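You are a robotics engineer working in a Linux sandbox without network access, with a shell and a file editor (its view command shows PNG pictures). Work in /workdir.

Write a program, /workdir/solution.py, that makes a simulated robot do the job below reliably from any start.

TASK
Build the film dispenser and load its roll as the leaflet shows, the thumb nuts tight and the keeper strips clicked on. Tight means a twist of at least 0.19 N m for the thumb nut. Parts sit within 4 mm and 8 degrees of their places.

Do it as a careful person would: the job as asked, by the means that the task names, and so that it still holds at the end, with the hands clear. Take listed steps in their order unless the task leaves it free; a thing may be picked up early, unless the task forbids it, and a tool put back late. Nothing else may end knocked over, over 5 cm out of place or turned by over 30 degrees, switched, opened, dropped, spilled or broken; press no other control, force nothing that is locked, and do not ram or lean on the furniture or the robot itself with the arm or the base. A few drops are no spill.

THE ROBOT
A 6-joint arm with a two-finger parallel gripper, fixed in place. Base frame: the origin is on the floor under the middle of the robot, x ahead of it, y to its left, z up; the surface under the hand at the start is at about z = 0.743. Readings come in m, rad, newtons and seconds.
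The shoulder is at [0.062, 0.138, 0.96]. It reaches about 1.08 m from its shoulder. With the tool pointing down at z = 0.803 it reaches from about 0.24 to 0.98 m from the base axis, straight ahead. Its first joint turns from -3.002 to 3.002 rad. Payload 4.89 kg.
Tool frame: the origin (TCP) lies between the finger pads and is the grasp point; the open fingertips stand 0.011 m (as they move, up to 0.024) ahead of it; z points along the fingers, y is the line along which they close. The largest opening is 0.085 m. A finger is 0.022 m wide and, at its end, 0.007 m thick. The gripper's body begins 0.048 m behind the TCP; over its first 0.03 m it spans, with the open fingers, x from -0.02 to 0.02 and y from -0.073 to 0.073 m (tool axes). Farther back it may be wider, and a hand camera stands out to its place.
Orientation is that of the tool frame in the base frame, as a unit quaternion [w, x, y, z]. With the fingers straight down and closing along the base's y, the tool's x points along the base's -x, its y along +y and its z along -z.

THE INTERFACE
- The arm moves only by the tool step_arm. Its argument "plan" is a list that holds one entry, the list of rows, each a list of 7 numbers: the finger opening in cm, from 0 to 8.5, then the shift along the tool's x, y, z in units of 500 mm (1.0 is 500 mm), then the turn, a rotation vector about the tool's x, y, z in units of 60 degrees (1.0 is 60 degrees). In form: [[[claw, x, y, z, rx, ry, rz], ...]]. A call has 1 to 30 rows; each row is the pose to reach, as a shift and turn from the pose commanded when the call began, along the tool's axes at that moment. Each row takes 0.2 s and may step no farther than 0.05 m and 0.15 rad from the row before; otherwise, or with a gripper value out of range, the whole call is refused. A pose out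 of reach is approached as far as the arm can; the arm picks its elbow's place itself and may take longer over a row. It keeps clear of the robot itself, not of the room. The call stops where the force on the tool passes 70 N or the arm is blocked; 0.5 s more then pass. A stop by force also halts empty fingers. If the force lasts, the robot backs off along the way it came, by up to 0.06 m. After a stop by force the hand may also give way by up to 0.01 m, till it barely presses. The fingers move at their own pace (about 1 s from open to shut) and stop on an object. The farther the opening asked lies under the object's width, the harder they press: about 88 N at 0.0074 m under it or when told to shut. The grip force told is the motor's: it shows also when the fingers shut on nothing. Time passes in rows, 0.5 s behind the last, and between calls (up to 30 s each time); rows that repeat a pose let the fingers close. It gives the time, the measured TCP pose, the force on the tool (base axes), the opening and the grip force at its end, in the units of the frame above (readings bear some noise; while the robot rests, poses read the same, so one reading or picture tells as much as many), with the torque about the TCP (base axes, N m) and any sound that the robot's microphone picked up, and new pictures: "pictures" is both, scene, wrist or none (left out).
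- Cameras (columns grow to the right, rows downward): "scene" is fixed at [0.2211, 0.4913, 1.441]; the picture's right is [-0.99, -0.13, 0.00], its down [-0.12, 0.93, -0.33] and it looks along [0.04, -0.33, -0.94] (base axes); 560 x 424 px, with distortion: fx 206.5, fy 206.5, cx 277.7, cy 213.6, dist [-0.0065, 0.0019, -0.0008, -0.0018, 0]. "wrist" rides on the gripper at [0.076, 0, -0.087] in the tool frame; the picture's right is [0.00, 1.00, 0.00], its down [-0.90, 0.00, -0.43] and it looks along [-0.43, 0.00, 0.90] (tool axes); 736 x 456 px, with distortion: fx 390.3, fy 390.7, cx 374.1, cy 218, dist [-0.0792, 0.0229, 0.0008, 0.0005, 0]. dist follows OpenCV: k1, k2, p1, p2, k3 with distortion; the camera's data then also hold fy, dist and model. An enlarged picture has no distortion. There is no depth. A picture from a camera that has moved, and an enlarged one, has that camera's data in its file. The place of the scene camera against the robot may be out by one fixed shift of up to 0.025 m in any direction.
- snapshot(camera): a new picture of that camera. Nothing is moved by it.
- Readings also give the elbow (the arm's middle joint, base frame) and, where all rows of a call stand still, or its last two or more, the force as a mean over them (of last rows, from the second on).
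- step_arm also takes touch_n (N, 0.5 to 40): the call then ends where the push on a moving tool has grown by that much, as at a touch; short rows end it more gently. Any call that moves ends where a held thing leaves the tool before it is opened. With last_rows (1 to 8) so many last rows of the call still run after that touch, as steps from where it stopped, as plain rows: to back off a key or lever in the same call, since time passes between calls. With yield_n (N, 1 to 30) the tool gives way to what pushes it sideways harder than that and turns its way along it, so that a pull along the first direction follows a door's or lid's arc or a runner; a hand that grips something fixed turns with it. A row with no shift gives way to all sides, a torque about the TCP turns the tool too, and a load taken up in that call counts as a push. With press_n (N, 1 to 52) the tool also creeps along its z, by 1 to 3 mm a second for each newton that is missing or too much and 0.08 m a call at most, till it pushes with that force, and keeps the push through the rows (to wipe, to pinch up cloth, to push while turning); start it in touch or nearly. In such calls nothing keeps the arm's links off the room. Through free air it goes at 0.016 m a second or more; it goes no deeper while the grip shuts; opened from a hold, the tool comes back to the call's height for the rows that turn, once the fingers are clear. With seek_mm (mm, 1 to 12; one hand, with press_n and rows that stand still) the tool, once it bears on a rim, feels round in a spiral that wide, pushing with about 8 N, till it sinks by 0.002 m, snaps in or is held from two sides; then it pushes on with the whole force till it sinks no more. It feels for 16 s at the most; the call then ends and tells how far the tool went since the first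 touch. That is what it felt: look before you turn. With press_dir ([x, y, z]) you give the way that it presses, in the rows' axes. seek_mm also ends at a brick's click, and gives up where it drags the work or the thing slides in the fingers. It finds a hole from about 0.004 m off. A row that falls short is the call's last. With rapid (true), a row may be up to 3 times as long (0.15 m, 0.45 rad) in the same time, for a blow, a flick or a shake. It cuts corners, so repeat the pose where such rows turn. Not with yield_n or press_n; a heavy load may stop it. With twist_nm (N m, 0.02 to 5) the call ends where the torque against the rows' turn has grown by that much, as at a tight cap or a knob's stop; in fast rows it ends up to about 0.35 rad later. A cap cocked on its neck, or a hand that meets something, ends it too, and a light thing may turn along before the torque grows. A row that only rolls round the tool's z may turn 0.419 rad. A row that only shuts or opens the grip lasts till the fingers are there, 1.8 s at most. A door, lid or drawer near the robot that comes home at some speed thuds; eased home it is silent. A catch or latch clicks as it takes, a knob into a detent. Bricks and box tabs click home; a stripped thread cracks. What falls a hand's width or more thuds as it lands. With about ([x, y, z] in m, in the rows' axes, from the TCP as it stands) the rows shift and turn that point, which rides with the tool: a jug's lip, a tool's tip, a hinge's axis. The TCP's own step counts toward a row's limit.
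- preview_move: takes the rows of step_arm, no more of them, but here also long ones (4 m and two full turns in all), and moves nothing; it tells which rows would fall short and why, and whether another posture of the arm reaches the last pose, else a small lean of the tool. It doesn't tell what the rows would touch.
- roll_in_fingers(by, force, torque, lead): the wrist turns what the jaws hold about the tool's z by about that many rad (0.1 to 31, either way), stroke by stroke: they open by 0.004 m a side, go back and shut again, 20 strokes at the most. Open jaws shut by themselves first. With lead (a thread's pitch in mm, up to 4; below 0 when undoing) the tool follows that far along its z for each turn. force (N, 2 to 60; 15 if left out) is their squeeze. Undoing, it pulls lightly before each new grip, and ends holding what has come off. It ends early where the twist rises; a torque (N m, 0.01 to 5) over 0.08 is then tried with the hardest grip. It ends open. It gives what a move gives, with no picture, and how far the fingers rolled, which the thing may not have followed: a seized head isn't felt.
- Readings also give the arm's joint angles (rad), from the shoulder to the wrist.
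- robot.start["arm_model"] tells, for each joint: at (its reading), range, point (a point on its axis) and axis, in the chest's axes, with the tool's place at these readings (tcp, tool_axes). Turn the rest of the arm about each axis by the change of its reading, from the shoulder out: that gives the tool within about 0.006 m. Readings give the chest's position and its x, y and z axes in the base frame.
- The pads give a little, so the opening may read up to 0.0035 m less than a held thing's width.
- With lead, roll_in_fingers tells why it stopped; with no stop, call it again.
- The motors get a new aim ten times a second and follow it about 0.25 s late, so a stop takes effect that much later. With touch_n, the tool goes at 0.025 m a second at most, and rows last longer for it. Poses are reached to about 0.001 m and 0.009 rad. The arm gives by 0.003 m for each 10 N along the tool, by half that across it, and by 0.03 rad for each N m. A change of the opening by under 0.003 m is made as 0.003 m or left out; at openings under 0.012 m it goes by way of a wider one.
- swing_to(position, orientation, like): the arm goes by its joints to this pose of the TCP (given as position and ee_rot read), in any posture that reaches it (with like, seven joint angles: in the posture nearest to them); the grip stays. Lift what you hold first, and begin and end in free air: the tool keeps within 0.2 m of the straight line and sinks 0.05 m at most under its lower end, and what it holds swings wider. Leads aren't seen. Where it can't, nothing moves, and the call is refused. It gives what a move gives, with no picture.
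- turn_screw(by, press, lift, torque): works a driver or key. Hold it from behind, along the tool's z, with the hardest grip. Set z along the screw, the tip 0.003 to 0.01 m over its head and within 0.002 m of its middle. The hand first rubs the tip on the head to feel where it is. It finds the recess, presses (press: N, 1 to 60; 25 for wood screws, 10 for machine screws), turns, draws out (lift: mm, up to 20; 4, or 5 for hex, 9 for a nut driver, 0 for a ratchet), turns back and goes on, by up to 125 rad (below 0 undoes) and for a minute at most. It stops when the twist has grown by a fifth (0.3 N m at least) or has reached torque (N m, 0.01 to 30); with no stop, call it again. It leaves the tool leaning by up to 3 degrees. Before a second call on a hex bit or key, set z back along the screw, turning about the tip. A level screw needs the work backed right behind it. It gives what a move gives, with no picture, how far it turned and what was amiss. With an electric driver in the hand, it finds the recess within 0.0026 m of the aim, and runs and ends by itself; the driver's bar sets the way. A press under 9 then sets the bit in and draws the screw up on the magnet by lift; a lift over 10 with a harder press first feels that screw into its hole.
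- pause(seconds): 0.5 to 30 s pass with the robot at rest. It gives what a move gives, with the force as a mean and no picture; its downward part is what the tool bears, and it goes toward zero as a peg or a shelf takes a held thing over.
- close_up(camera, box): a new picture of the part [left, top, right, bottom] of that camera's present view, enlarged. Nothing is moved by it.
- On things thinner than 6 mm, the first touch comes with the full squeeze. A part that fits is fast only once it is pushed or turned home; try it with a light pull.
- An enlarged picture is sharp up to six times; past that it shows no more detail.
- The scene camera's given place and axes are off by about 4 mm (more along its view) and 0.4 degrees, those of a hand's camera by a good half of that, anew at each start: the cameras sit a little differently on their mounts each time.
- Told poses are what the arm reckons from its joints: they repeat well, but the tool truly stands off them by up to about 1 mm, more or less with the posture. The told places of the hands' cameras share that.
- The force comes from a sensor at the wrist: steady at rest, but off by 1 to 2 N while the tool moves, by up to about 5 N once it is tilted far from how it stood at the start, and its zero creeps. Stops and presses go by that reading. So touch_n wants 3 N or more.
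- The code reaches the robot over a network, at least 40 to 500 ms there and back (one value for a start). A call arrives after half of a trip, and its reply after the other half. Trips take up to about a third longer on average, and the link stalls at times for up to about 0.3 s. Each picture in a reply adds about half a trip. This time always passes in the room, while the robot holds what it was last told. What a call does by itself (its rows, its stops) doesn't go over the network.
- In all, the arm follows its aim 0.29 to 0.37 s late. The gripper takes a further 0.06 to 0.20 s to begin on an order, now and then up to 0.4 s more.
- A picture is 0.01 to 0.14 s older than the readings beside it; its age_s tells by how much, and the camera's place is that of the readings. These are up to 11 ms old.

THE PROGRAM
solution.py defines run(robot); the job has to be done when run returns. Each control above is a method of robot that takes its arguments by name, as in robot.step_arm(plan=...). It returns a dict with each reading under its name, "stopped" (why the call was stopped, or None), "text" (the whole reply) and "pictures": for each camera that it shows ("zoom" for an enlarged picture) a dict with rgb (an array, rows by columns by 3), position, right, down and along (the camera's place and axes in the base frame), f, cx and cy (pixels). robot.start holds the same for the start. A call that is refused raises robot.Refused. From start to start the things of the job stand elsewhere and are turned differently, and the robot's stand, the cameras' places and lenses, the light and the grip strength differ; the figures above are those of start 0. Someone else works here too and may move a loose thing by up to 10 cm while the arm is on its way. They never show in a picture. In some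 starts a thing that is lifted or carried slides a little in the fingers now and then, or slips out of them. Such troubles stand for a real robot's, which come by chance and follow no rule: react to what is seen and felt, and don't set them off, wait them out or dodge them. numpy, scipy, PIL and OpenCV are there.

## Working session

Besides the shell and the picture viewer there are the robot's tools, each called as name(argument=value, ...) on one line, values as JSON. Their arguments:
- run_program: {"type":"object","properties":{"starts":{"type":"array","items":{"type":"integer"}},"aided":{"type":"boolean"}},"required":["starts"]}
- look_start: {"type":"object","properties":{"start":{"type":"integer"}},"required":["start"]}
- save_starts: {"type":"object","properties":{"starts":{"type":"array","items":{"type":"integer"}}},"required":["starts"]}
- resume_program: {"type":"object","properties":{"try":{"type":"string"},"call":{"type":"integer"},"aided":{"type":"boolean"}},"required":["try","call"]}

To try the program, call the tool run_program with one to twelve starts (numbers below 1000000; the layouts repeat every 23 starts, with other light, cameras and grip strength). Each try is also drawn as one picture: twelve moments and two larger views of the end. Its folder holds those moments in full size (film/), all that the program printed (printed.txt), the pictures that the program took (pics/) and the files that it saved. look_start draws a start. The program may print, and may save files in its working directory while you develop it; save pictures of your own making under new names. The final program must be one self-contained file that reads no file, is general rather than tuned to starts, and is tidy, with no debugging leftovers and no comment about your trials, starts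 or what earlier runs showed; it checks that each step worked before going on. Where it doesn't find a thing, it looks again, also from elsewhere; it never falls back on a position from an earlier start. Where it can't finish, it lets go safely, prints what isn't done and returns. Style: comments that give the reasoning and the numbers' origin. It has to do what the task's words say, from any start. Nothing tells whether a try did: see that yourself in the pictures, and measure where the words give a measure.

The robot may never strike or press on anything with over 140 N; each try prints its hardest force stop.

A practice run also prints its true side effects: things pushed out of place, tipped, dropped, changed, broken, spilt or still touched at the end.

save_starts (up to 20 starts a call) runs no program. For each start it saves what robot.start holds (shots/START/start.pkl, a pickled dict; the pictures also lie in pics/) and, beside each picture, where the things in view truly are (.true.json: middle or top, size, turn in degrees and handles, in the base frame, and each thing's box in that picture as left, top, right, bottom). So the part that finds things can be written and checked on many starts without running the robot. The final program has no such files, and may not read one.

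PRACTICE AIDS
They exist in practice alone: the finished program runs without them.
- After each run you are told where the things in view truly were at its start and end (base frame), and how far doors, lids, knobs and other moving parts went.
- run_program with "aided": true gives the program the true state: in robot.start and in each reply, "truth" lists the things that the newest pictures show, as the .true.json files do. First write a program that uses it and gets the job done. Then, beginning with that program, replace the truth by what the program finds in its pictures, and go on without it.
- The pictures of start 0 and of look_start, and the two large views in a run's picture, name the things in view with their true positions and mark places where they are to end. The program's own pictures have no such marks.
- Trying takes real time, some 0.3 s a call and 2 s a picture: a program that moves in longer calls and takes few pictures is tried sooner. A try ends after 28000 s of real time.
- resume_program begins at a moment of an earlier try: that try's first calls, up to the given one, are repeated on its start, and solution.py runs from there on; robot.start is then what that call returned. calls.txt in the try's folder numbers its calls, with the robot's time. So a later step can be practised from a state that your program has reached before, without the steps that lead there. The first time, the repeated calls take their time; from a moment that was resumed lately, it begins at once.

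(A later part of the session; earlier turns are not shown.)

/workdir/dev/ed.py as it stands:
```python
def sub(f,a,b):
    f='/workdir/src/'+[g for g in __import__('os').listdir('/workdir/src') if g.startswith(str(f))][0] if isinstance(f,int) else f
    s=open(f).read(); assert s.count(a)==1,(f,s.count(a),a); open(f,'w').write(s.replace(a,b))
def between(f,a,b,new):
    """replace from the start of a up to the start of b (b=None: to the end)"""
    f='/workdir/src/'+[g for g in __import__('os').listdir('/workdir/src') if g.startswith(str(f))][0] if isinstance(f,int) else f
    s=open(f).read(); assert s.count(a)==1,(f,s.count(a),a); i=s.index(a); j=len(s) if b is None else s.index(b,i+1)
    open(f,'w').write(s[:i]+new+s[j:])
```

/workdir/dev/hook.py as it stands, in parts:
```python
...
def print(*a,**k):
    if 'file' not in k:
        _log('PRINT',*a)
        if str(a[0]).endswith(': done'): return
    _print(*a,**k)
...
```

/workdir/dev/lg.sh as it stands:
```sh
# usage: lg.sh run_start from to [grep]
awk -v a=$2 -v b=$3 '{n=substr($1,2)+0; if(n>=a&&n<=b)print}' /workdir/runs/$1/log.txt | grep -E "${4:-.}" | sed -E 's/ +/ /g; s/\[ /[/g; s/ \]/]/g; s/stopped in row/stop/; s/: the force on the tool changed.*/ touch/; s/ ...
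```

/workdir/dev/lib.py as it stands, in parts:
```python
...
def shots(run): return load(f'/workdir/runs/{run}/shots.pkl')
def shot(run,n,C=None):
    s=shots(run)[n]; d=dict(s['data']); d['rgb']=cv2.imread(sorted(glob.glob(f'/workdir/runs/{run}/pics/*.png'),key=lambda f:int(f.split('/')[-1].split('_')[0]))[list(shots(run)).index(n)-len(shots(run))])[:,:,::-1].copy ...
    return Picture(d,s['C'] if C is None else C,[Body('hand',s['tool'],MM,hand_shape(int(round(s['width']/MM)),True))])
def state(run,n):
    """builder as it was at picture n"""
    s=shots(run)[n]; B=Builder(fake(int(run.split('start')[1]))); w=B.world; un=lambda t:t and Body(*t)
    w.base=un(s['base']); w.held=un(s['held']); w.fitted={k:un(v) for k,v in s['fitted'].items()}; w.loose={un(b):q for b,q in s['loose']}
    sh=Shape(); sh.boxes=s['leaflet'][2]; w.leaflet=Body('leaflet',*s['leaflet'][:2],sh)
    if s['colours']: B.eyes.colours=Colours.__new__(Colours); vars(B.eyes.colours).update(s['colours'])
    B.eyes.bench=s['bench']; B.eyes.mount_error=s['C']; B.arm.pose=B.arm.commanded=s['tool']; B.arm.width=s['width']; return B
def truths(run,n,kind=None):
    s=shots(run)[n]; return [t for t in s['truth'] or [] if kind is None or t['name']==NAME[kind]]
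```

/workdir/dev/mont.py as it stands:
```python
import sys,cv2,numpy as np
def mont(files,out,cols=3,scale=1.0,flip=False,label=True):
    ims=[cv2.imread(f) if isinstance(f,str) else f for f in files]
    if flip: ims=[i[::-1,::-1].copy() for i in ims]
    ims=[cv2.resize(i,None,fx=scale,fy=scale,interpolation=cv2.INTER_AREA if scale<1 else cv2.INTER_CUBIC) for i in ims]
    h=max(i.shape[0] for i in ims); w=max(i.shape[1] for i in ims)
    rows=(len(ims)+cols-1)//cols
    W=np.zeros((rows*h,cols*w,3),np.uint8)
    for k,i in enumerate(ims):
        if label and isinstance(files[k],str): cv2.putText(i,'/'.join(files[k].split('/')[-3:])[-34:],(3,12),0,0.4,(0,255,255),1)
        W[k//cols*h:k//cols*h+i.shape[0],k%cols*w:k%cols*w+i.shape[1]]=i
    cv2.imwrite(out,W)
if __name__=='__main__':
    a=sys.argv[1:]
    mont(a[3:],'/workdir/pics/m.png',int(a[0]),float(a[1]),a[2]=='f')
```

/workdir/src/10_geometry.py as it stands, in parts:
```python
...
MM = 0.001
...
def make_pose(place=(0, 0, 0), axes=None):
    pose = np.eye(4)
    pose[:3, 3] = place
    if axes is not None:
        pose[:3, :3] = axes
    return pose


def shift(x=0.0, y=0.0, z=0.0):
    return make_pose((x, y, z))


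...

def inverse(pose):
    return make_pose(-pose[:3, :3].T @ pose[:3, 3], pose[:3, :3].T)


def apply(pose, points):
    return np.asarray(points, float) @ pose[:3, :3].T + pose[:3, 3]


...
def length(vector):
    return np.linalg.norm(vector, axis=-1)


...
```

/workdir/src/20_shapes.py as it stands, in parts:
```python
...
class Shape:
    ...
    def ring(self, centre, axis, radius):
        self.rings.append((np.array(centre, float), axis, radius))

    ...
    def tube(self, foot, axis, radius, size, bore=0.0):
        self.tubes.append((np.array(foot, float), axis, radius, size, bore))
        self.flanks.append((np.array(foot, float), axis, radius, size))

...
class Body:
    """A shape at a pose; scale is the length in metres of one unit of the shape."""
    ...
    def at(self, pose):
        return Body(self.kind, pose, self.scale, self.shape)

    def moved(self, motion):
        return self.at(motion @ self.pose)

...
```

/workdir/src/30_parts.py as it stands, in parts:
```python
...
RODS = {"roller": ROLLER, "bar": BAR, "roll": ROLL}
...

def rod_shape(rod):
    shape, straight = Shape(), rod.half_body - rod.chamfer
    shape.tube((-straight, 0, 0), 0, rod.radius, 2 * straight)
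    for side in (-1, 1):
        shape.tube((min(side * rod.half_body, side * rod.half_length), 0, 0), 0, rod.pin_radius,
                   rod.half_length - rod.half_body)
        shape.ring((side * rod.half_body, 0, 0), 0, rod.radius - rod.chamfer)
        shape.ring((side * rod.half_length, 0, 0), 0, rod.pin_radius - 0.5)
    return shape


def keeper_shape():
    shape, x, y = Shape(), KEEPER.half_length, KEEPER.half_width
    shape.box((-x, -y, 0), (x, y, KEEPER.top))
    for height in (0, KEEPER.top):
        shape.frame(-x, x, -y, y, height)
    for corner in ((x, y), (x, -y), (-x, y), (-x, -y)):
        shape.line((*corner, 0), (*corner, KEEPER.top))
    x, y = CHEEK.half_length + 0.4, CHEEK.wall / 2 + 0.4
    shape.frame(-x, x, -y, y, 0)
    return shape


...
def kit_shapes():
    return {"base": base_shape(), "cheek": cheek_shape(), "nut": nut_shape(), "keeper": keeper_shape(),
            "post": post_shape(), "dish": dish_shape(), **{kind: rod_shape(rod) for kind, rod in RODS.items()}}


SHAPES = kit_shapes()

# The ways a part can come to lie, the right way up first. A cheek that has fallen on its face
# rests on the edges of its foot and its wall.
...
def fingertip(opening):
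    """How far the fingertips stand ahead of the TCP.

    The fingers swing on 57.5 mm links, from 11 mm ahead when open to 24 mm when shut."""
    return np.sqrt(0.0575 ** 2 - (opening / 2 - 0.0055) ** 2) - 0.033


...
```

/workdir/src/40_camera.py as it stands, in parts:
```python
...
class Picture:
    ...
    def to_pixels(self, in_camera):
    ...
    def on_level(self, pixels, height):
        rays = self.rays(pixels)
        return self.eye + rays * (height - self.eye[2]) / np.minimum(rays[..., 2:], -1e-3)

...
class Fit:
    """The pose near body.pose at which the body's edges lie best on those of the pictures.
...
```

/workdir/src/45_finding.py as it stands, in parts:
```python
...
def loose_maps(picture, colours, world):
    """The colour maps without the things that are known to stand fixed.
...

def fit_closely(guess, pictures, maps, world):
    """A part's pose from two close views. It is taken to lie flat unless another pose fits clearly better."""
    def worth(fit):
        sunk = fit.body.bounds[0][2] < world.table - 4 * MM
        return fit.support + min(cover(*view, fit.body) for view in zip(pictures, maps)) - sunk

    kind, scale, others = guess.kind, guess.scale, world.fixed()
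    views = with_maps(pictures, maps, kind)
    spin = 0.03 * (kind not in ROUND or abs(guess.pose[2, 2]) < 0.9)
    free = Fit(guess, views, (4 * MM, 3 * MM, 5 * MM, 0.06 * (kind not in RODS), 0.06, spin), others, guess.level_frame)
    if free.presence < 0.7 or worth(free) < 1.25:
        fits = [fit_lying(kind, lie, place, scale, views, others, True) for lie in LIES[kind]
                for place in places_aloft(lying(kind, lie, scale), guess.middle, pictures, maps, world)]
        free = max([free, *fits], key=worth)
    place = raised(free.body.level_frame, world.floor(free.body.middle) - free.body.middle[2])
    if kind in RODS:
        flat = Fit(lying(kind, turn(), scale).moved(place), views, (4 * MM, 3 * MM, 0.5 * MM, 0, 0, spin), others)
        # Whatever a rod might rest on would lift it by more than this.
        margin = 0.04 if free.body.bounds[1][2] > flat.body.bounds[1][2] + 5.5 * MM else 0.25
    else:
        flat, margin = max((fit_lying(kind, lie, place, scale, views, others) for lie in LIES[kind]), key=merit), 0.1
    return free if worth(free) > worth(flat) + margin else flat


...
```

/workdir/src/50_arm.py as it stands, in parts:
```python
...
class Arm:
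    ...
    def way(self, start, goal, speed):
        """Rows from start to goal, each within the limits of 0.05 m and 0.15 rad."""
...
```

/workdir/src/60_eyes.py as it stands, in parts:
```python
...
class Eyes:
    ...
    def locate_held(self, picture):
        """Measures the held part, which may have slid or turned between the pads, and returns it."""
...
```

```bash
cd /workdir; python3 dev/mont.py 2 1 n runs/028_start22/o0454.jpg runs/028_start22/o0467.jpg runs/028_start9/o0411.jpg runs/028_start9/o0419.jpg runs/028_start5/o0518.jpg runs/028_start22/o0475.jpg; sh dev/lg.sh 028_start9 400 410
```

```text
[400] {} [725.5 18.3 800.5] F [0.1 -0.2 0.3] Mz -0.01 w 0.004 0.0 ['stop 5: the held thing left the tool; the commanded pose is now the measured one']
[400] PRINT rear bar: the bar slipped out of the fingers
[403] grip bar [612.5 126. 746.2] r 0.57 cost 5.5 fits 0 lean 0 roll -2.3 open+18 t 1.1
[403] grip bar [818.5 -98.3 747.2] r 0.76 cost 0.1 fits 1 lean 0 roll -0.6 open+18 t 0.2
[408] fit fit_closely bar 0.67/0.69 n 456 [-3.3 -0.3 -2.1 0 4.1 1.1] err [21.3 5.6 1.1] tilt 45 pic [406, 406]
[408] fit fit_closely bar 0.67/0.70 n 456 [-0.7 0 -0.1 0 0 -0.4] err [20.7 5.4 1.1] tilt 45 pic [406, 406]
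[408] grip bar [814.7 -99.6 745.1] r 0.76 cost 0.1 fits 1 lean 0 roll -0.6 open+18 t 0.2
```

View /workdir/pics/m.png

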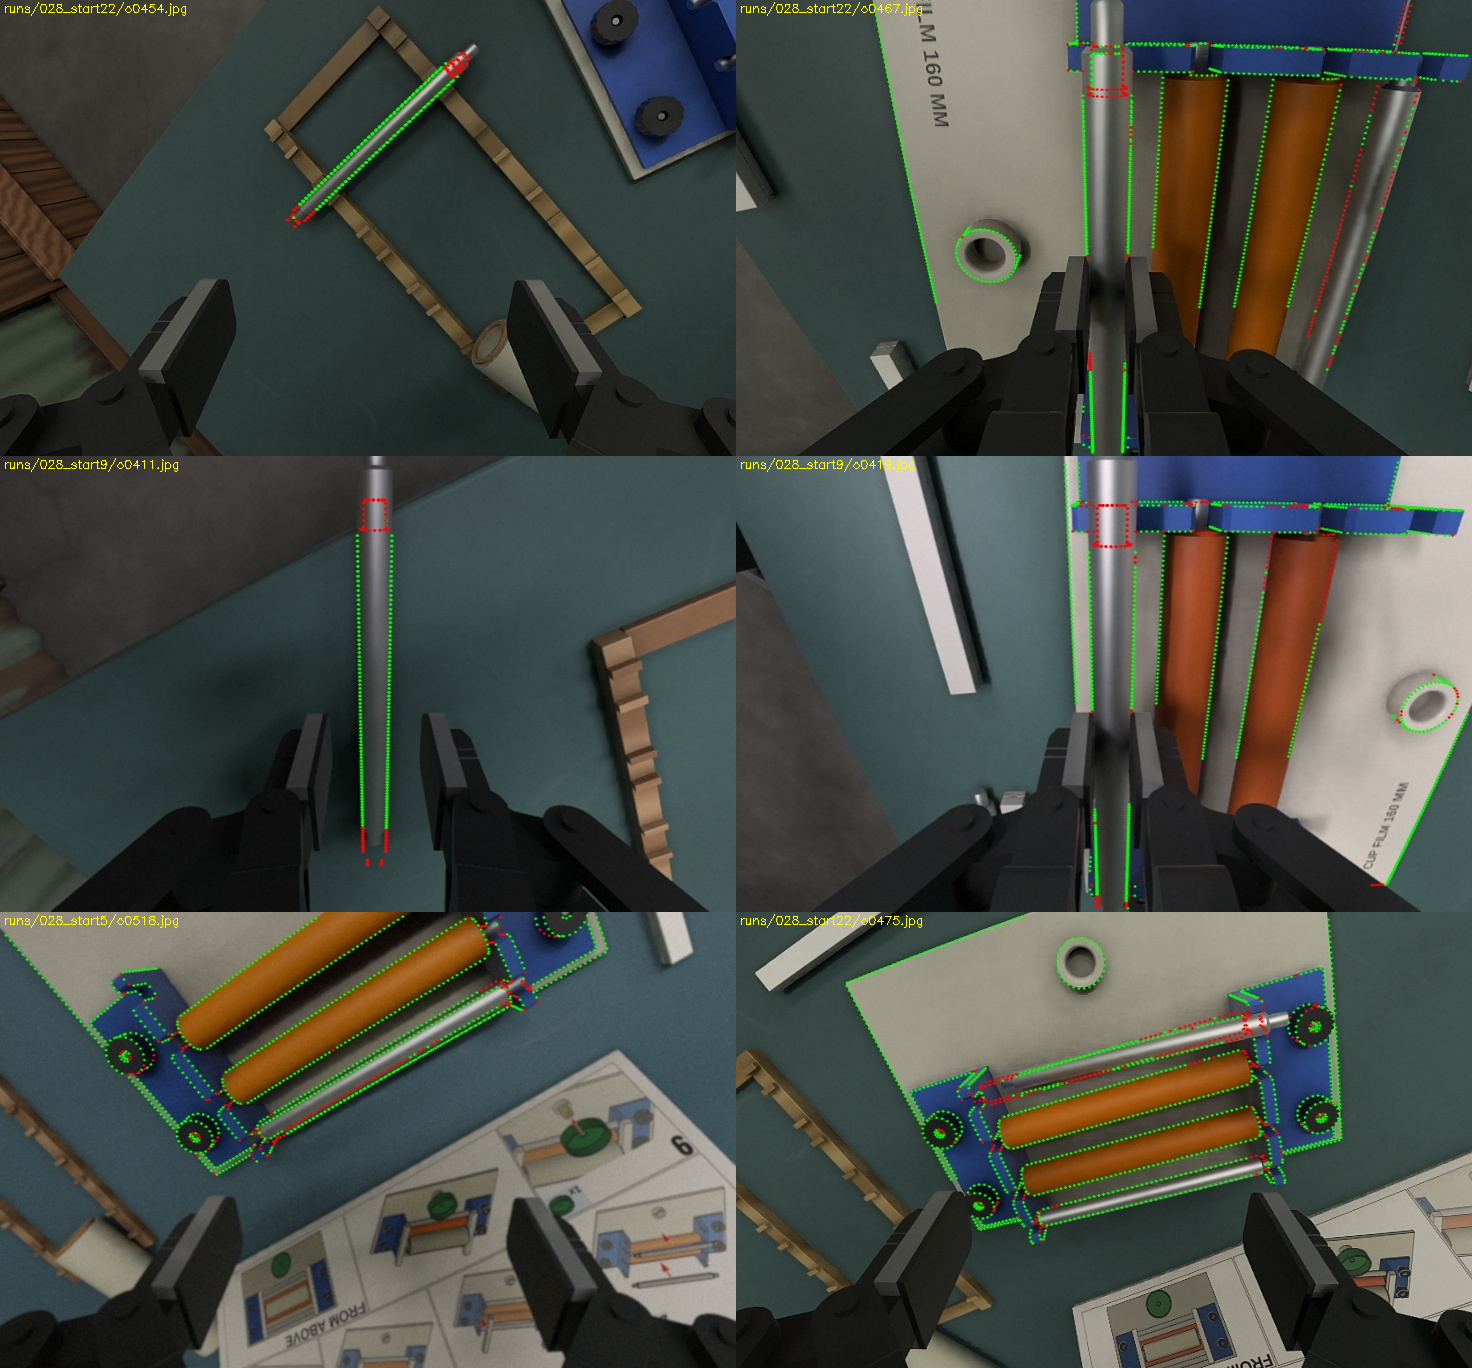

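```bash
cd /workdir; for s in 15 18 21 19; do grep -B2 -A0 -E "PRINT (right keeper|post): (it doesn|the base)" runs/028_start$s/log.txt | sed -E 's/ +/ /g'| cut -c1-150; done; echo; grep -B14 "PRINT front left nut: the base" runs/028_start16/log.txt | sed -E 's/ +/ /g'| cut -c1-150; grep -A40 "PRINT left keeper: done" runs/028_start16/log.txt | grep -E "grip|lower|PRINT"| sed -E 's/ +/ /g'| cut -c1-150;  grep -B20 "PRINT right keeper: it didn" runs/028_start16/log.txt | sed -E 's/ +/ /g'| cut -c1-150
```

```text
[522 1022s] fit locate_base base 0.72/0.93 n 893 [ 0.5 0.1 0. 0. 0. -0.7] err [-0.5 0.6 2. ] tilt 0 pic [522]
[522 1022s] fit sees_fitted keeper 0.69/0.96 n 155 [ 0.7 0.1 0.2 -14.6 5.7 7.8] err [ 0.1 -0.1 0. ] tilt 0 pic [522]
[522 1022s] PRINT right keeper: it doesn't seem to be in its place
--
[575 1103s] fit find_base_again base 0.42/0.47 n 1197 [-0.7 -3.2 0. 0. 0. 2.5] err [-0.8 0.6 2. ] tilt 0 pic [575]
[575 1103s] fit find_base_again base 0.89/0.91 n 1159 [0.7 3.9 0. 0. 0. 2.3] err [-0.3 1.1 2. ] tilt 0 pic [575]
[575 1103s] PRINT right keeper: the base has been moved
[596 1275s] fit locate_base base 0.40/0.85 n 773 [-0.1 -0.2 0. 0. 0. 0.3] err [0.2 2. 1.6] tilt 0 pic [596]
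[596 1275s] fit sees_fitted keeper 0.62/0.77 n 149 [ 0.6 -0.9 0.5 -4.2 -2.2 6.2] err [0.8 0.1 0.2] tilt 0 pic [596]
[596 1275s] PRINT right keeper: it doesn't seem to be in its place
[565 1195s] fit locate_base base 0.46/0.77 n 824 [ 0.3 -0.1 0. 0. 0. -0.3] err [0.2 0.5 1.8] tilt 0 pic [565]
[565 1195s] fit sees_fitted keeper 0.35/0.91 n 127 [ 0.6 -1.2 -0.5 -14.6 10.1 5.5] err [ 0.5 -0.1 -0.7] tilt 0 pic [565]
[565 1195s] PRINT right keeper: it doesn't seem to be in its place
[589 1258s] fit locate_base base 0.87/0.94 n 1277 [ 0.1 -0.9 0. 0. 0. 0.8] err [ 0.1 -0.5 1.6] tilt 0 pic [589]
[589 1258s] fit sees_fitted post 0.82/0.98 n 44 [ 0.2 0.8 -0.4 2. -1.9 -0.5] err [ 0.1 -0.5 -2.5] tilt 0 pic [589]
[589 1258s] PRINT post: it doesn't seem to be in its place
--
[638 1392s] fit find_base_again base 0.38/0.48 n 1246 [ 0.2 -6.2 0. 0. 0. 30.9] err [-0.8 -0.8 1.4] tilt 0 pic [638]
[638 1392s] fit find_base_again base 0.88/0.92 n 1174 [-0.2 6.7 0. 0. 0. 31.3] err [-0.5 -0.4 1.4] tilt 0 pic [638]
[638 1392s] PRINT post: the base has been moved

[224 438s] step_arm {'twist_nm': 0.12, 'press_n': 4} [607.2 508.5 779.5] F [1.2 4.4 3. ] Mz 0.01 w 0.0243 24.3 []
[227 448s] step_arm {'twist_nm': 0.12, 'press_n': 4} [606.7 507. 776.3] F [-0.9 -0.4 3.8] Mz 0.02 w 0.0243 25.4 []
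[229 457s] step_arm {'twist_nm': 0.12} [606.5 507.3 774. ] F [ 1.2 0.5 -2.9] Mz 0.0 w 0.024 19.3 []
[231 465s] step_arm {'twist_nm': 0.12} [606.9 507.3 775.2] F [0.3 1.4 0.5] Mz 0.02 w 0.024 18.4 []
[233 474s] step_arm {'twist_nm': 0.12} [606.8 507.3 774. ] F [1. 0.3 0.3] Mz -0.01 w 0.0243 18.3 []
[235 483s] step_arm {'twist_nm': 0.12} [607.3 508.2 774.5] F [1.1 3.3 0.2] Mz 0.02 w 0.0243 25.2 []
[237 489s] step_arm {'twist_nm': 0.12} [607.3 506.9 774.4] F [ 2.1 -0.6 0.7] Mz -0.23 w 0.024 24.7 ['stopped in row 10: the torque grew by the amount 
[239 505s] roll_in_fingers {'by': 2.0, 'force': 15, 'lead': 1.0, 'torque': 0.35} [605.6 507.9 774.5] F [-0.3 0. -0.1] Mz 0.02 w 0.0358 0.1 ['fingers r
[244 511s] fit locate_base base 0.17/0.30 n 904 [-1. 0.3 0. 0. 0. -2.2] err [21.9 17.1 0.9] tilt 0 pic [244]
[244 511s] fit locate_base base 0.19/0.29 n 889 [ 3.5 -5. 0. 0. 0. -4.7] err [21.6 10.1 0.9] tilt 0 pic [244]
[247 515s] fit find_base_again base 0.45/0.47 n 868 [-0.3 0.2 0. 0. 0. 14.6] err [-0.8 0.2 0.9] tilt 0 pic [247]
[247 515s] fit find_base_again base 0.81/0.84 n 857 [ 0.4 -0.1 0. 0. 0. 14.1] err [-0.7 0.1 0.9] tilt 0 pic [247]
[247 515s] fit find_base_again base 0.31/0.45 n 688 [ 14. -24.2 0. 0. 0. 6.5] err [ 311.4 -248.8 0.9] tilt 0 pic [247]
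[247 515s] fit find_base_again base 0.29/0.40 n 673 [-6.1 24. 0. 0. 0. 0.9] err [ 304.8 -253.3 0.9] tilt 0 pic [247]
[247 515s] PRINT front left nut: the base has been moved
[566 1181s] PRINT left keeper: done
[569 1184s] grip keeper [657. 216.3 739.3] r 0.63 cost 5.3 fits 0 lean 0 roll 1.0 open+18 t 0.2
[574 1191s] grip keeper [657. 216.5 739.2] r 0.64 cost 5.3 fits 0 lean 0 roll 1.0 open+18 t 0.2
[589 1218s] lower short 0.1
[591 1221s] grip keeper [800.3 211.9 739. ] r 0.77 cost 0.1 fits 1 lean 0 roll -0.4 open+18 t 0.0
[596 1227s] grip keeper [800.6 212. 739.3] r 0.77 cost 4.1 fits 0 lean 0 roll -0.4 open+18 t 0.0
[610 1256s] lower short 0.1
[612 1259s] grip keeper [617.7 641.5 742. ] r 0.85 None t 0.0
[617 1266s] grip keeper [610.4 646. 739.4] r 0.85 cost 4.1 fits 0 lean 0 roll -0.3 open+18 t 0.0
[632 1291s] lower short -0.8
[634 1294s] grip keeper [611.1 647.2 742. ] r 0.85 None t 0.0
[639 1301s] grip keeper [603.7 651.5 739. ] r 0.85 cost 4.1 fits 0 lean 8 roll -0.4 open+18 t 0.0
[649 1323s] lower short 0.2
[651 1326s] grip keeper [574.9 676.4 742. ] r 0.85 None t 0.0
[657 1335s] grip keeper [579.4 679.6 739.1] r 0.86 cost 4.2 fits 0 lean 0 roll -1.3 open+18 t 0.0
[668 1353s] PRINT right keeper: no grip was found to fit it in
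[671 1363s] lower short 0.3
[673 1366s] grip keeper [575.9 675.6 742. ] r 0.85 None t 0.0
[679 1375s] grip keeper [582.5 680.5 739.7] r 0.86 cost 4.2 fits 0 lean 0 roll -1.3 open+18 t 0.0
[756 1504s] fit locate_held keeper 0.91/0.93 n 201 [ 0.1 -0.3 -1.9 -0. 7.9 0.4] err [ 0.2 0.3 -0.8] tilt 179 pic [756]
[756 1504s] fit locate_held keeper 0.86/0.90 n 212 [-0.9 -0.3 -2.9 -3.4 34.7 1.2] err [1. 0.9 0.3] tilt 179 pic [756]
[756 1504s] fit locate_base base 0.71/0.78 n 781 [1.6 0.5 0. 0. 0. 6.8] err [ 3.8 -4.3 0.9] tilt 0 pic [756]
[756 1504s] fit locate_seat cheek 0.95/0.95 n 76 [-0.5 -0.1 0. 0. 0. 1.4] err [ 2.4 -4.6 -1.1] tilt 0 pic [756]
[761 1511s] step_arm {'touch_n': 4.5} [763.1 349. 813.8] F [0.6 0.5 0.3] Mz 0.01 w 0.0131 64.8 ['stopped in row 4: the force on the tool changed by as
[761 1511s] lower short 5.2
[762 1512s] step_arm {'press_n': 12} [764. 349.4 813.3] F [-2.4 -1.3 10.6] Mz 0.04 w 0.0131 64.6 []
[763 1514s] step_arm {'press_n': 26} [764.9 349.6 813. ] F [ 0.4 0.9 23.2] Mz 0.04 w 0.0134 65.1 []
[764 1516s] step_arm {'press_n': 40} [765.1 349.6 812.8] F [-7.5 -1.3 42.5] Mz 0.04 w 0.0134 64.9 []
[765 1517s] step_arm {'press_n': 52} [765.1 349.6 812.7] F [-11.8 -3.5 50.3] Mz 0.07 w 0.0134 64.5 []
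[770 1522s] fit locate_held keeper 0.89/0.94 n 211 [-0. 0.1 -0.8 -0.3 15.5 -0.5] err [ 0.4 -0.3 -0.5] tilt 178 pic [770]
[770 1522s] fit locate_held keeper 0.71/0.81 n 209 [ 0.6 0.2 -4.1 1.2 -43.7 -3.7] err [-0.2 -0.5 2.8] tilt 178 pic [770]
[770 1522s] fit locate_base base 0.71/0.77 n 788 [-0. -0. 0. 0. 0. 1.3] err [ 3.8 -4.3 0.9] tilt 0 pic [770]
[770 1522s] fit locate_seat cheek 0.95/0.95 n 79 [-0.5 -0. 0. 0. 0. 0.1] err [ 2.4 -4.5 -1.1] tilt 0 pic [770]
[773 1527s] step_arm {'touch_n': 4.5} [762.8 349.2 812.8] F [-0.1 0.3 0. ] Mz 0.03 w 0.0131 65.0 ['stopped in row 4: the force on the tool changed by 
[773 1527s] lower short 5.0
[774 1529s] step_arm {'press_n': 12} [763.5 349.3 812.7] F [-1.5 0.1 10.5] Mz 0.03 w 0.0131 64.8 []
[775 1530s] step_arm {'press_n': 26} [763.9 349.1 812.5] F [-3.5 -0.8 28.8] Mz -0.08 w 0.0131 64.8 []
[776 1532s] step_arm {'press_n': 40} [763.6 348.9 812.3] F [-9.8 -4.6 37.3] Mz 0.02 w 0.0131 65.0 []
[777 1534s] step_arm {'press_n': 52} [763.8 349.3 811.7] F [-7.8 -1.9 47.7] Mz 0.06 w 0.0131 65.4 []
[778 1535s] PRINT right keeper: it didn't go into its place
```

```bash
cd /workdir; grep -h roll_in_fingers runs/028_start{16,12,18}/log.txt | sed -E 's/ +/ /g; s/roll_in_fingers \{[^}]*\}//' | cut -c1-260; grep -E "fit_closely keeper|last_look keeper" runs/028_start16/log.txt | sed -E 's/ +/ /g'| cut -c1-150; grep -hE "stopped in row [0-9]+: the torque" runs/028_start*/log.txt | grep -oE "Mz -?[0-9.]+" | awk '{printf "%s ",$2}'
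```

```text
[180 372s]  [650.1 553.5 774.5] F [0.2 0.9 0.5] Mz 0.01 w 0.0358 0.1 ['fingers rolled: 0.017', 'strokes: 2', 'stopped: the twist at the wrist rose to the torque asked for']
[239 505s]  [605.6 507.9 774.5] F [-0.3 0. -0.1] Mz 0.02 w 0.0358 0.1 ['fingers rolled: 0.227', 'strokes: 2', 'stopped: the twist at the wrist rose to the torque asked for']
[295 657s]  [808.8 332.2 776. ] F [ 0.4 -0.1 0.1] Mz 0.02 w 0.0365 0.0 ['fingers rolled: 0.14', 'strokes: 2', 'stopped: the twist at the wrist rose to the torque asked for']
[352 800s]  [754.5 296.7 776.3] F [0. 0. 0.6] Mz 0.01 w 0.0371 0.1 ['fingers rolled: 0.14', 'strokes: 2', 'stopped: the twist at the wrist rose to the torque asked for']
[167 346s]  [653. 359.7 781.6] F [-0.8 0.1 -0.2] Mz 0.01 w 0.0352 0.0 ['fingers rolled: 0.14', 'strokes: 2', 'stopped: the twist at the wrist rose to the torque asked for']
[219 473s]  [605.2 318.1 782.3] F [-0.1 0.8 0.4] Mz 0.0 w 0.0355 0.0 ['fingers rolled: 0.314', 'strokes: 2', 'stopped: the twist at the wrist rose to the torque asked for']
[271 603s]  [818.4 169.3 783. ] F [-0.2 1.2 0.2] Mz 0.0 w 0.0352 0.1 ['fingers rolled: 0.0', 'strokes: 2', 'stopped: the twist at the wrist rose to the torque asked for']
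[333 759s]  [770.6 128. 781.9] F [-0.2 0.7 0. ] Mz 0.0 w 0.0352 0.0 ['fingers rolled: 0.122', 'strokes: 2', 'stopped: the twist at the wrist rose to the torque asked for']
[166 346s]  [666. 475.3 784.9] F [ 0.2 -0.1 -0.2] Mz 0.0 w 0.0351 0.1 ['fingers rolled: 0.14', 'strokes: 2', 'stopped: the twist at the wrist rose to the torque asked for']
[220 479s]  [623.6 427.2 785.5] F [0.3 0.3 0.4] Mz 0.01 w 0.0357 0.0 ['fingers rolled: 0.227', 'strokes: 2', 'stopped: the twist at the wrist rose to the torque asked for']
[272 610s]  [856.9 305.7 784.9] F [0.1 0.5 0.3] Mz 0.01 w 0.0357 0.1 ['fingers rolled: 0.0', 'strokes: 2', 'stopped: the twist at the wrist rose to the torque asked for']
[347 795s]  [814.2 257.9 785.2] F [0.3 0.5 0.2] Mz 0.0 w 0.0357 0.0 ['fingers rolled: 0.0', 'strokes: 2', 'stopped: the twist at the wrist rose to the torque asked for']
[544 1146s] fit fit_closely keeper 0.99/0.99 n 254 [ -0.5 -0.2 -0.1 -15. 0.1 0.7] err [-0.3 -0.3 -0.9] tilt 0 pic [542, 544]
[547 1152s] fit last_look keeper 0.96/0.99 n 187 [-0.5 0.2 0. 0. 0. 0.3] err [-0.2 -0.8 -0.9] tilt 0 pic [547]
[574 1191s] fit fit_closely keeper 0.99/0.99 n 255 [ 0. 0. -0.5 -6.2 -2. -0.4] err [ 0.1 0.4 -0.8] tilt 0 pic [572, 574]
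[577 1198s] fit last_look keeper 1.00/1.00 n 126 [-0.6 0.3 0. 0. 0. 0.5] err [ 0.2 -0.1 -0.8] tilt 0 pic [577]
[596 1227s] fit fit_closely keeper 0.97/0.98 n 269 [ -0.3 0. 0.9 -47.3 -0.8 3.7] err [-0.4 -0. -0.1] tilt 0 pic [594, 596]
[599 1232s] fit last_look keeper 0.67/0.86 n 255 [0.1 0.4 0. 0. 0. 0.9] err [-0.5 0.4 -0.7] tilt 0 pic [599]
[617 1266s] fit fit_closely keeper 0.82/0.85 n 274 [ 0.1 6.1 2.3 178.9 0.7 -1.5] err [ 1.5 -1.4 4.3] tilt 90 pic [615, 617]
[620 1271s] fit last_look keeper 0.97/0.99 n 255 [-0.1 0.1 0. 0. 0. -0.1] err [-0.8 -0.1 -0.6] tilt 90 pic [620]
[639 1301s] fit fit_closely keeper 0.70/0.78 n 267 [-0.1 7.1 -5.8 73.2 34.5 -2. ] err [ 1. -1.4 -3.8] tilt 180 pic [637, 639]
[642 1307s] fit last_look keeper 0.91/0.94 n 251 [-0.2 0.2 0. 0. 0. -3.6] err [ 0. -0.4 -1. ] tilt 180 pic [642]
[657 1335s] fit fit_closely keeper 0.83/0.90 n 249 [ 0.4 -3.9 -3.2 -126.7 1.6 0.9] err [-0.9 -0.3 -1.2] tilt 180 pic [654, 657]
[660 1341s] fit last_look keeper 0.94/0.96 n 250 [-0.3 -0.1 0. 0. 0. -1.3] err [ 0.2 0.9 -0.9] tilt 180 pic [660]
[679 1375s] fit fit_closely keeper 0.83/0.88 n 252 [ 1.4 -5.4 3.2 -160.9 -1.3 -0.2] err [-2.1 -0.4 5.2] tilt 180 pic [676, 679]
[682 1381s] fit last_look keeper 0.94/0.94 n 252 [-0.3 0.2 0. 0. 0. -1.6] err [ 0.6 0.9 -0.3] tilt 180 pic [682]
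[701 1414s] fit fit_closely keeper 0.84/0.89 n 249 [ 2.1 -6. -2.8 -134.8 7.3 0.4] err [-1.4 -0.7 -0.8] tilt 180 pic [698, 701]
[704 1421s] fit last_look keeper 0.95/0.95 n 252 [-0.7 0.2 0. 0. 0. -1.2] err [-0.1 0.9 -0.6] tilt 180 pic [704]
[726 1458s] fit fit_closely keeper 0.83/0.89 n 252 [ 1.5 -5. 2.8 -158.9 5.4 2.5] err [-2.6 -1.1 4.7] tilt 180 pic [723, 726]
[729 1465s] fit last_look keeper 0.94/0.99 n 186 [ 0.2 0.5 0. 0. 0. -0.1] err [-0.4 -0. -1.3] tilt 180 pic [729]
-0.17 -0.08 -0.18 -0.16 -0.19 -0.23 -0.18 -0.19 -0.08 -0.08 -0.06 -0.11 -0.17 -0.23 -0.2 -0.14 -0.02 -0.08 -0.06 -0.11 -0.14 -0.02 -0.26 -0.21 -0.03 0.04 0.03 -0.1 -0.36 -0.14 -0.07 -0.1 -0.27 -0.29 0.0 0.0 -0.21 -0.09 -0.32 -0.33 -0.35 -0.22 -0.17 -0.16 -0.1 -0.21 -0.14 -0.17 
```

```bash
cd /workdir; grep -l -E "twist|roll_in" runs/0[0-2][0-9]_*/calls.txt | grep -v -E "02[678]"; grep -l -i crack runs/*/printed.txt; ls dev/*.py *.py notes* 2>/dev/null | tr '\n' ' '
```

```text
runs/015_start0/calls.txt
runs/016_start0/calls.txt
runs/017_start0/calls.txt
runs/018_start0/calls.txt
runs/019_start0/calls.txt
runs/020_start0/calls.txt
runs/021_start0/calls.txt
runs/022_start0/calls.txt
runs/023_start0/calls.txt
dev/cal1.py dev/cal2.py dev/col.py dev/common.py dev/det1.py dev/det2.py dev/dims.py dev/ed.py dev/exp_common.py dev/hook.py dev/lay.py dev/lib.py dev/mont.py dev/plan1.py dev/t1.py dev/t2.py dev/t3.py dev/t4.py dev/t5.py dev/t6.py dump.py solution.py 
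```

```bash
cd /workdir; for r in 017 018 019 020; do echo "== $r"; tail -n 9 runs/${r}_start0/printed.txt | sed -E 's/ +/ /g' | cut -c1-200; done
```

```text
== 017
stroke 161.9 19 [490.7 434.8 791.8] F [-0.3 -0.1 0.1] M [0.02, -0.05, 0.0] w 0.0308 0.1 q6 -2.595 []
 truth [([0.28, 0.695, 0.751], -57.0, 0), ([0.491, 0.435, 0.77], -156.0, 0), ([0.573, 0.597, 0.751], 11.0, 0), ([0.217, 0.521, 0.751], 29.0, 0)]
stroke 170.1 25 [490.8 435.1 791.3] F [-0.4 0. 0.3] M [0.0, -0.06, -0.01] w 0.0311 0.0 q6 -2.595 []
 truth [([0.28, 0.695, 0.751], -57.0, 0), ([0.491, 0.435, 0.769], -90.0, 0), ([0.573, 0.597, 0.751], 11.0, 0), ([0.217, 0.521, 0.751], 29.0, 0)]
stroke 177.9 30 [491.1 434.9 791.2] F [-0.3 0. 0. ] M [0.0, -0.06, -0.01] w 0.0311 0.0 q6 -2.595 []
 truth [([0.28, 0.695, 0.751], -57.0, 0), ([0.491, 0.435, 0.768], -20.0, 0), ([0.573, 0.597, 0.751], 11.0, 0), ([0.217, 0.521, 0.751], 29.0, 0)]
stroke 185.5 36 [491. 435.3 790.2] F [-0.2 0. 0.1] M [0.01, -0.03, -0.01] w 0.0311 0.6 q6 -2.597 []
 truth [([0.28, 0.695, 0.751], -57.0, 0), ([0.491, 0.435, 0.767], 54.0, 0), ([0.573, 0.597, 0.751], 11.0, 0), ([0.217, 0.521, 0.751], 29.0, 0)]
 truth [([0.573, 0.339, 0.758], -47.0, 0)]
== 018
step 220.6 36 [490.7 434.9 788.6] F [-0.25 -0.12 0.35] M [0.0, -0.09, 0.21] w 0.0241 25.0 q6 0.586 []
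 truth [([0.28, 0.695, 0.751], -57.0, 0), ([0.491, 0.435, 0.766], -36.0, 0), ([0.573, 0.597, 0.751], 11.0, 0), ([0.217, 0.521, 0.751], 29.0, 0)]
step 222.6 39 [490.7 434.9 788.5] F [-0.41 0.07 0. ] M [-0.13, -0.06, 0.17] w 0.0244 25.1 q6 0.682 []
step 224.1 41 [490.6 435. 788.5] F [-0.19 0.25 0.19] M [0.01, -0.03, 0.16] w 0.0241 24.4 q6 0.787 []
step 225.7 43 [490.6 435. 788.5] F [-0.3 0.34 -0.22] M [0.02, -0.05, 0.09] w 0.0235 21.5 q6 0.887 []
 truth [([0.28, 0.695, 0.751], -57.0, 0), ([0.491, 0.435, 0.766], -36.0, 0), ([0.573, 0.597, 0.751], 11.0, 0), ([0.217, 0.521, 0.751], 29.0, 0)]
step 227.8 46 [490.5 435. 788.5] F [-0.35 0.16 0.08] M [-0.05, -0.02, 0.22] w 0.0235 21.5 q6 0.983 []
step 229.3 48 [490.5 435.1 788.5] F [-0.48 0.13 0.21] M [0.13, -0.18, 0.19] w 0.0241 23.8 q6 1.084 []
 truth [([0.573, 0.339, 0.758], -47.0, 0)]
== 019
step 239.2 46 [490.6 434.6 788.1] F [-0.07 -0.79 0.1 ] M [0.39, 0.04, 0.44] w 0.0241 83.8 q6 0.693 []
step 240.8 48 [490.7 434.6 788.1] F [ 0.22 -0.89 0.3 ] M [0.06, 0.12, 0.42] w 0.0241 83.8 q6 0.754 []
 [([0.573, 0.339, 0.758], -47.0), ([0.491, 0.435, 0.766], -73.0)]
step 243.0 51 [490.4 434.8 788.2] F [-0.22 -0.27 -0.1 ] M [0.5, -0.02, 0.51] w 0.0244 84.0 q6 0.815 []
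step 245.5 54 [490.4 434.8 788.3] F [-0.04 -0.23 -0.15] M [0.11, -0.19, 0.29] w 0.0241 83.7 q6 0.89 []
 [([0.573, 0.339, 0.758], -47.0), ([0.491, 0.435, 0.766], -74.0)]
step 247.5 57 [490.3 434.7 788.4] F [-0.27 -0.01 -0.02] M [0.38, -0.18, 0.33] w 0.0241 82.7 q6 0.939 []
step 249.1 59 [490.7 434.6 788.4] F [-0.82 -0.4 -0.21] M [0.0, 0.08, 0.1] w 0.0235 81.2 q6 1.009 []
 [([0.573, 0.339, 0.758], -47.0), ([0.491, 0.435, 0.766], -74.0)]
== 020
[0.26, 0.28, 0.1, -0.1, 0.1, 0.16, 0.21, 0.1] 245.4
 [([0.491, 0.435, 0.766], -7.0)]
twist 252.7 60 [490.5 434.4 787.9] F [-0.5 0.7 0. ] M [-0.19, -0.24, -0.25] w 0.0235 54.4 q6 -0.155 ['stopped in row 10: the torque grew by the amount asked; the commanded pose is now the measured one
 [([0.491, 0.435, 0.766], -32.0)]
[0.17, 0.22, -0.13, 0.12, 0.1, -0.05, 0.14, -0.1] 263.9
 [([0.491, 0.435, 0.766], -8.0)]
roll 280.3 92 [490.5 434.4 787.8] F [-0.23 0.34 -0.14] M [-0.04, -0.01, -0.01] w 0.0353 0.0 q6 -0.136 ['fingers rolled: 0.332', 'strokes: 2', 'stopped: the twist at the wrist rose to the torque asked 
 [([0.491, 0.435, 0.766], -35.0)]
[{'name': 'dispenser base', 'centre': [0.573, 0.339, 0.758], 'size': [0.299, 0.207, 0.03], 'yaw': -47.0, 'tilt': 0, 'foot_top_z': [0.743, 0.773]}, {'name': 'side cheek', 'centre': [0.676, 0.282, 0.775
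```

```bash
cd /workdir; cat > solution.py <<'EOF'
import numpy as np
def run(robot):
    p=np.array(robot.start['position'])
    def step(w,a,**k):
        r=robot.step_arm(plan=[[[w,0,0,0,0,0,a/1.0472]]*4],pictures='wrist',**k)
        T=r.get('truth') or []
        n=[t['yaw'] for t in T if t['name']=='thumb nut' and np.hypot(*(np.array(t['centre'])-p)[:2])<.01]
        b=[t['yaw'] for t in T if t['name']=='dispenser base']
        return r,f"{r['moment'][2]:.2f}@{n[0] if n else 999:.0f}/{b[0] if b else 999:.0f}"
    r,s=step(1.9,0); print(r['text'][-330:].replace('\n',' | '))
    print('fwd',' '.join(step(1.9,0.04)[1] for k in range(12)))
    print('back',' '.join(step(1.9,-0.08)[1] for k in range(20)))
    print('fwd',' '.join(step(1.9,0.08,press_n=12)[1] for k in range(22)))
EOF
```

```text
(no output)
```

resume_program(try="runs/028_start12", call=271, aided=true)

```text
start 12: the program ran to its end; ended at 692 s after 55 calls; force stops 0; side effects: fd cheek is still touched; fd nut is still touched; picture: runs/029_start12/film.png
truly, at the start (base frame, m): dispenser base middle [0.683, 0.222, 0.756], turned -49.0 degrees; side cheek middle [0.556, 0.463, 0.762], turned -56.0 degrees; side cheek middle [0.462, 0.56, 0.762], turned -66.0 degrees; cradle roller middle [0.888, 0.029, 0.761], turned -50.0 degrees; guide bar middle [0.715, -0.011, 0.747], turned 136.0 degrees; cradle roller middle [0.932, 0.066, 0.761], turned -50.0 degrees; guide bar middle [0.848, -0.005, 0.756], turned -50.0 degrees; narrow film roll middle [0.972, 0.224, 0.762], turned 28.0 degrees; dish post middle [0.398, 0.676, 0.759], turned 137.0 degrees; cup dish middle [0.257, 0.513, 0.752], turned 113.0 degrees; thumb nut middle [0.354, 0.314, 0.749], turned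 -160.0 degrees; thumb nut middle [0.425, 0.44, 0.749], turned 156.0 degrees; thumb nut middle [0.468, 0.321, 0.749], turned -49.0 degrees; thumb nut middle [0.313, 0.343, 0.749], turned 20.0 degrees; keeper strip middle [0.472, 0.21, 0.747], turned -129.0 degrees; keeper strip middle [0.626, 0.039, 0.747], turned 14.0 degrees
truly, at the end (base frame, m): dispenser base middle [0.684, 0.22, 0.756], turned -49.0 degrees; side cheek middle [0.639, 0.328, 0.772], turned 131.0 degrees; side cheek middle [0.785, 0.159, 0.772], turned -49.0 degrees; cradle roller middle [0.888, 0.029, 0.761], turned -50.0 degrees; guide bar middle [0.715, -0.011, 0.747], turned 136.0 degrees; cradle roller middle [0.932, 0.066, 0.761], turned -50.0 degrees; guide bar middle [0.848, -0.005, 0.756], turned -50.0 degrees; narrow film roll middle [0.972, 0.224, 0.762], turned 28.0 degrees; dish post middle [0.398, 0.676, 0.759], turned 137.0 degrees; cup dish middle [0.257, 0.513, 0.752], turned 113.0 degrees; thumb nut middle [0.653, 0.36, 0.764], turned -18.0 degrees; thumb nut middle [0.818, 0.169, 0.764], turned -94.0 degrees; thumb nut middle [0.468, 0.321, 0.749], turned -49.0 degrees; thumb nut middle [0.605, 0.318, 0.764], turned 143.0 degrees; keeper strip middle [0.472, 0.21, 0.747], turned -129.0 degrees; keeper strip middle [0.626, 0.039, 0.747], turned 14.0 degrees
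 0.98, 0.36] | moment: [0.19, 0.08, -0.13] | width: 0.0237 | gripper_force: 27.6 | joint angles: [0.045, 0.888, 0.0, 1.227, 2.117, 1.569, 0.216] | elbow: [0.3889, 0.0221, 1.2279] | joints allow a turn about the tool's z of: [2.793, -3.142] | chest position: [0.0001, -0.0, 0.9599] | chest axes: [[1.0, 0.0, 0.0], [0.0, 1.0, 0.0], [0.0, 0.0, 1.0]]
fwd 0.20@-89/-49 0.30@-90/-49 0.12@-91/-49 0.28@-93/-49 0.25@-95/-49 0.36@-97/-49 0.38@-98/-49 0.32@-100/-49 0.41@-101/-49 0.29@-103/-49 0.37@-104/-49 0.28@-105/-49
back -0.05@-104/-49 -0.29@-104/-49 -0.22@-100/-49 -0.18@-96/-49 -0.12@-92/-49 -0.10@-87/-49 -0.16@-83/-49 0.02@-78/-49 -0.09@-74/-49 -0.09@-69/-49 -0.06@-64/-49 0.04@-60/-49 -0.01@-55/-49 -0.02@-51/-49 -0.02@-46/-49 0.00@-41/-49 -0.02@-37/-49 -0.01@-32/-49 0.00@-27/-49 -0.01@-23/-49
fwd 0.01@-27/-49 -0.01@-32/-49 -0.01@-36/-49 -0.02@-41/-49 -0.03@-45/-49 -0.02@-49/-49 0.00@-54/-49 0.02@-59/-49 0.06@-63/-49 0.09@-68/-49 0.06@-72/-49 0.18@-76/-49 0.19@-80/-49 0.20@-84/-49 0.21@-87/-49 0.29@-90/-49 0.32@-93/-49 0.21@-94/-49 0.19@-94/-49 0.20@-94/-49 0.10@-94/-49 0.11@-94/-49
```

```bash
cd /workdir; cat > /tmp/e.py <<'EOF'
exec(open('/workdir/dev/ed.py').read())
between(10,'def inverse(pose):','def apply','')
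sub('00','import numpy as np\n','import numpy as np\nfrom numpy.linalg import inv as inverse\n')
between(30,'def rod_shape(rod):','def keeper_shape','''def rod_shape(rod, ends_only=False):
    shape, straight = Shape(), rod.half_body - rod.chamfer
    shape.tube((-straight, 0, 0), 0, rod.radius, 2 * straight)
    if ends_only:
        shape.flanks = [(np.array([x, 0, 0]), 0, rod.radius, 8) for x in (-straight, straight - 8)]
    for side in (-1, 1):
        shape.tube((min(side * rod.half_body, side * rod.half_length), 0, 0), 0, rod.pin_radius,
                   rod.half_length - rod.half_body)
        shape.ring((side * rod.half_body, 0, 0), 0, rod.radius - rod.chamfer)
        shape.ring((side * rod.half_length, 0, 0), 0, rod.pin_radius - 0.5)
    return shape


''')
sub(30,"SHAPES = kit_shapes()\n","SHAPES = kit_shapes()\nROD_ENDS = {kind: rod_shape(rod, ends_only=True) for kind, rod in RODS.items()}\n")
sub(45,"def fit_closely(",'''def fit_ends(rod, pictures, others=()):
    """A rod's flanks fit wherever it lies along them, so its ends are sought apart, up to 30 mm either way."""
    ends = [Body(rod.kind, rod.pose @ shift(x=along), rod.scale, ROD_ENDS[rod.kind]) for along in np.arange(-7, 8) * 4 * MM]
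    return max((Fit(end, pictures, (1.5 * MM, 0, 0, 0, 0, 0), others) for end in ends),
               key=lambda fit: np.sqrt(fit.count) * (fit.support + fit.presence - 0.5))


def fit_closely(''')
sub(45,"""        free = max([free, *fits], key=worth)
""","""        free = max([free, *fits], key=worth)
    if kind in RODS:
        free = Fit(guess.at(fit_ends(free.body, views, others).body.pose), views, (MM, MM, MM, 0, 0.01, 0.01), others)
""")
sub(45,"views, (4 * MM, 3 * MM, 0.5 * MM, 0, 0, spin), others)","views, (1.5 * MM, 3 * MM, 0.5 * MM, 0, 0, spin), others)")
EOF
python3 /tmp/e.py
cat > dev/t7.py <<'EOF'
exec(open('/workdir/dev/lib.py').read())
import re
rng=np.random.default_rng(0)
def ortho(b): return b.at(make_pose(b.place,Rotation.from_matrix(b.pose[:3,:3]).as_matrix()))
for run in sys.argv[1:]:
    log=open(f'/workdir/runs/{run}/log.txt').read(); out=[]; t0=time.time()
    for kind,n in list(dict.fromkeys(re.findall(r'locate_held (roller|bar|roll) .*pic \[(\d+)\]',log)))[:6]:
        n=int(n); B=state(run,n); p=shot(run,n); part=B.eyes.locate_held.__func__ and B.world.held.moved(B.arm.pose)
        pads=B.arm.pose@shift(z=fingertip(B.arm.width)-6*MM)
        part=Fit(part,[p],(MM,.6*MM,.6*MM,.004,.008,.006),frame=pads).body
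        f=fit_ends(part.at(part.pose@shift(x=rng.uniform(-.008,.008))),[p]); t=min(truths(run,n,kind),key=lambda t:length(part.place-t['centre']))
        out.append(f"{kind[:6]} {f.support*100:.0f}/{f.presence*100:.0f} n{f.count} {(f.body.place-t['centre'])@part.pose[:3,0]*1000:.1f}")
    out.append('| %.0fs'%(time.time()-t0))
    for kind,a in list(dict.fromkeys(re.findall(r'fit_closely (roller|bar|roll) .*pic \[(\d+), ',log)))[:6]:
        a=int(a); b=min(n for n in shots(run) if n>a); B=state(run,a); w=B.world; ps=[shot(run,a),shot(run,b)]
        c=ps[0].on_level(ps[0].to_pixels(Eyes.AIM),w.table+.01); g=min([p for p in w.loose if p.kind==kind],key=lambda p:length(p.middle-c))
        g=g.at(g.pose@shift(x=rng.uniform(-.015,.015)))
        f=fit_closely(g,ps,[loose_maps(p,B.eyes.colours,w) for p in ps],w); t=min(truths(run,b,kind),key=lambda t:length(f.body.place-t['centre']))
        e=(f.body.place-t['centre'])@f.body.pose[:3,:3]*1000
        out.append(f"{kind[:6]} {f.presence*100:.0f}"+(f" {e.round(1)}" if length(e)>2.2 else ''))
    print(run[4:],'; '.join(out))
EOF
(python3 dev/t7.py 028_start{22,9,12,15,19} > /tmp/a.txt 2>&1 &  python3 dev/t7.py 028_start{21,16,6,17} > /tmp/b.txt 2>&1; wait); cat /tmp/a.txt /tmp/b.txt
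```

```text
Traceback (most recent call last):
  File "/workdir/dev/t7.py", line 8, in <module>
    n=int(n); B=state(run,n); p=shot(run,n); part=B.eyes.locate_held.__func__ and B.world.held.moved(B.arm.pose)
                ~~~~~^^^^^^^
  File "<string>", line 60, in state
  File "/workdir/src/80_builder.py", line 11, in __init__
    self.eyes, self.planner = Eyes(robot, self.pilot), Planner(self.pilot)
                              ~~~~^^^^^^^^^^^^^^^^^^^
  File "/workdir/src/60_eyes.py", line 12, in __init__
    self.mount = inverse(self.arm.pose) @ Picture(robot.start["pictures"]["wrist"]).told
                 ^^^^^^^
NameError: name 'inverse' is not defined. Did you mean: 'reversed'?
Traceback (most recent call last):
  File "/workdir/dev/t7.py", line 8, in <module>
    n=int(n); B=state(run,n); p=shot(run,n); part=B.eyes.locate_held.__func__ and B.world.held.moved(B.arm.pose)
                ~~~~~^^^^^^^
  File "<string>", line 60, in state
  File "/workdir/src/80_builder.py", line 11, in __init__
    self.eyes, self.planner = Eyes(robot, self.pilot), Planner(self.pilot)
                              ~~~~^^^^^^^^^^^^^^^^^^^
  File "/workdir/src/60_eyes.py", line 12, in __init__
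    self.mount = inverse(self.arm.pose) @ Picture(robot.start["pictures"]["wrist"]).told
                 ^^^^^^^
NameError: name 'inverse' is not defined. Did you mean: 'reversed'?Traceback (most recent call last):
  File "/tmp/e.py", line 3, in <module>
    sub('00','import numpy as np\n','import numpy as np\nfrom numpy.linalg import inv as inverse\n')
    ~~~^^^^^^^^^^^^^^^^^^^^^^^^^^^^^^^^^^^^^^^^^^^^^^^^^^^^^^^^^^^^^^^^^^^^^^^^^^^^^^^^^^^^^^^^^^^^^
  File "<string>", line 3, in sub
FileNotFoundError: [Errno 2] No such file or directory: '00'
```

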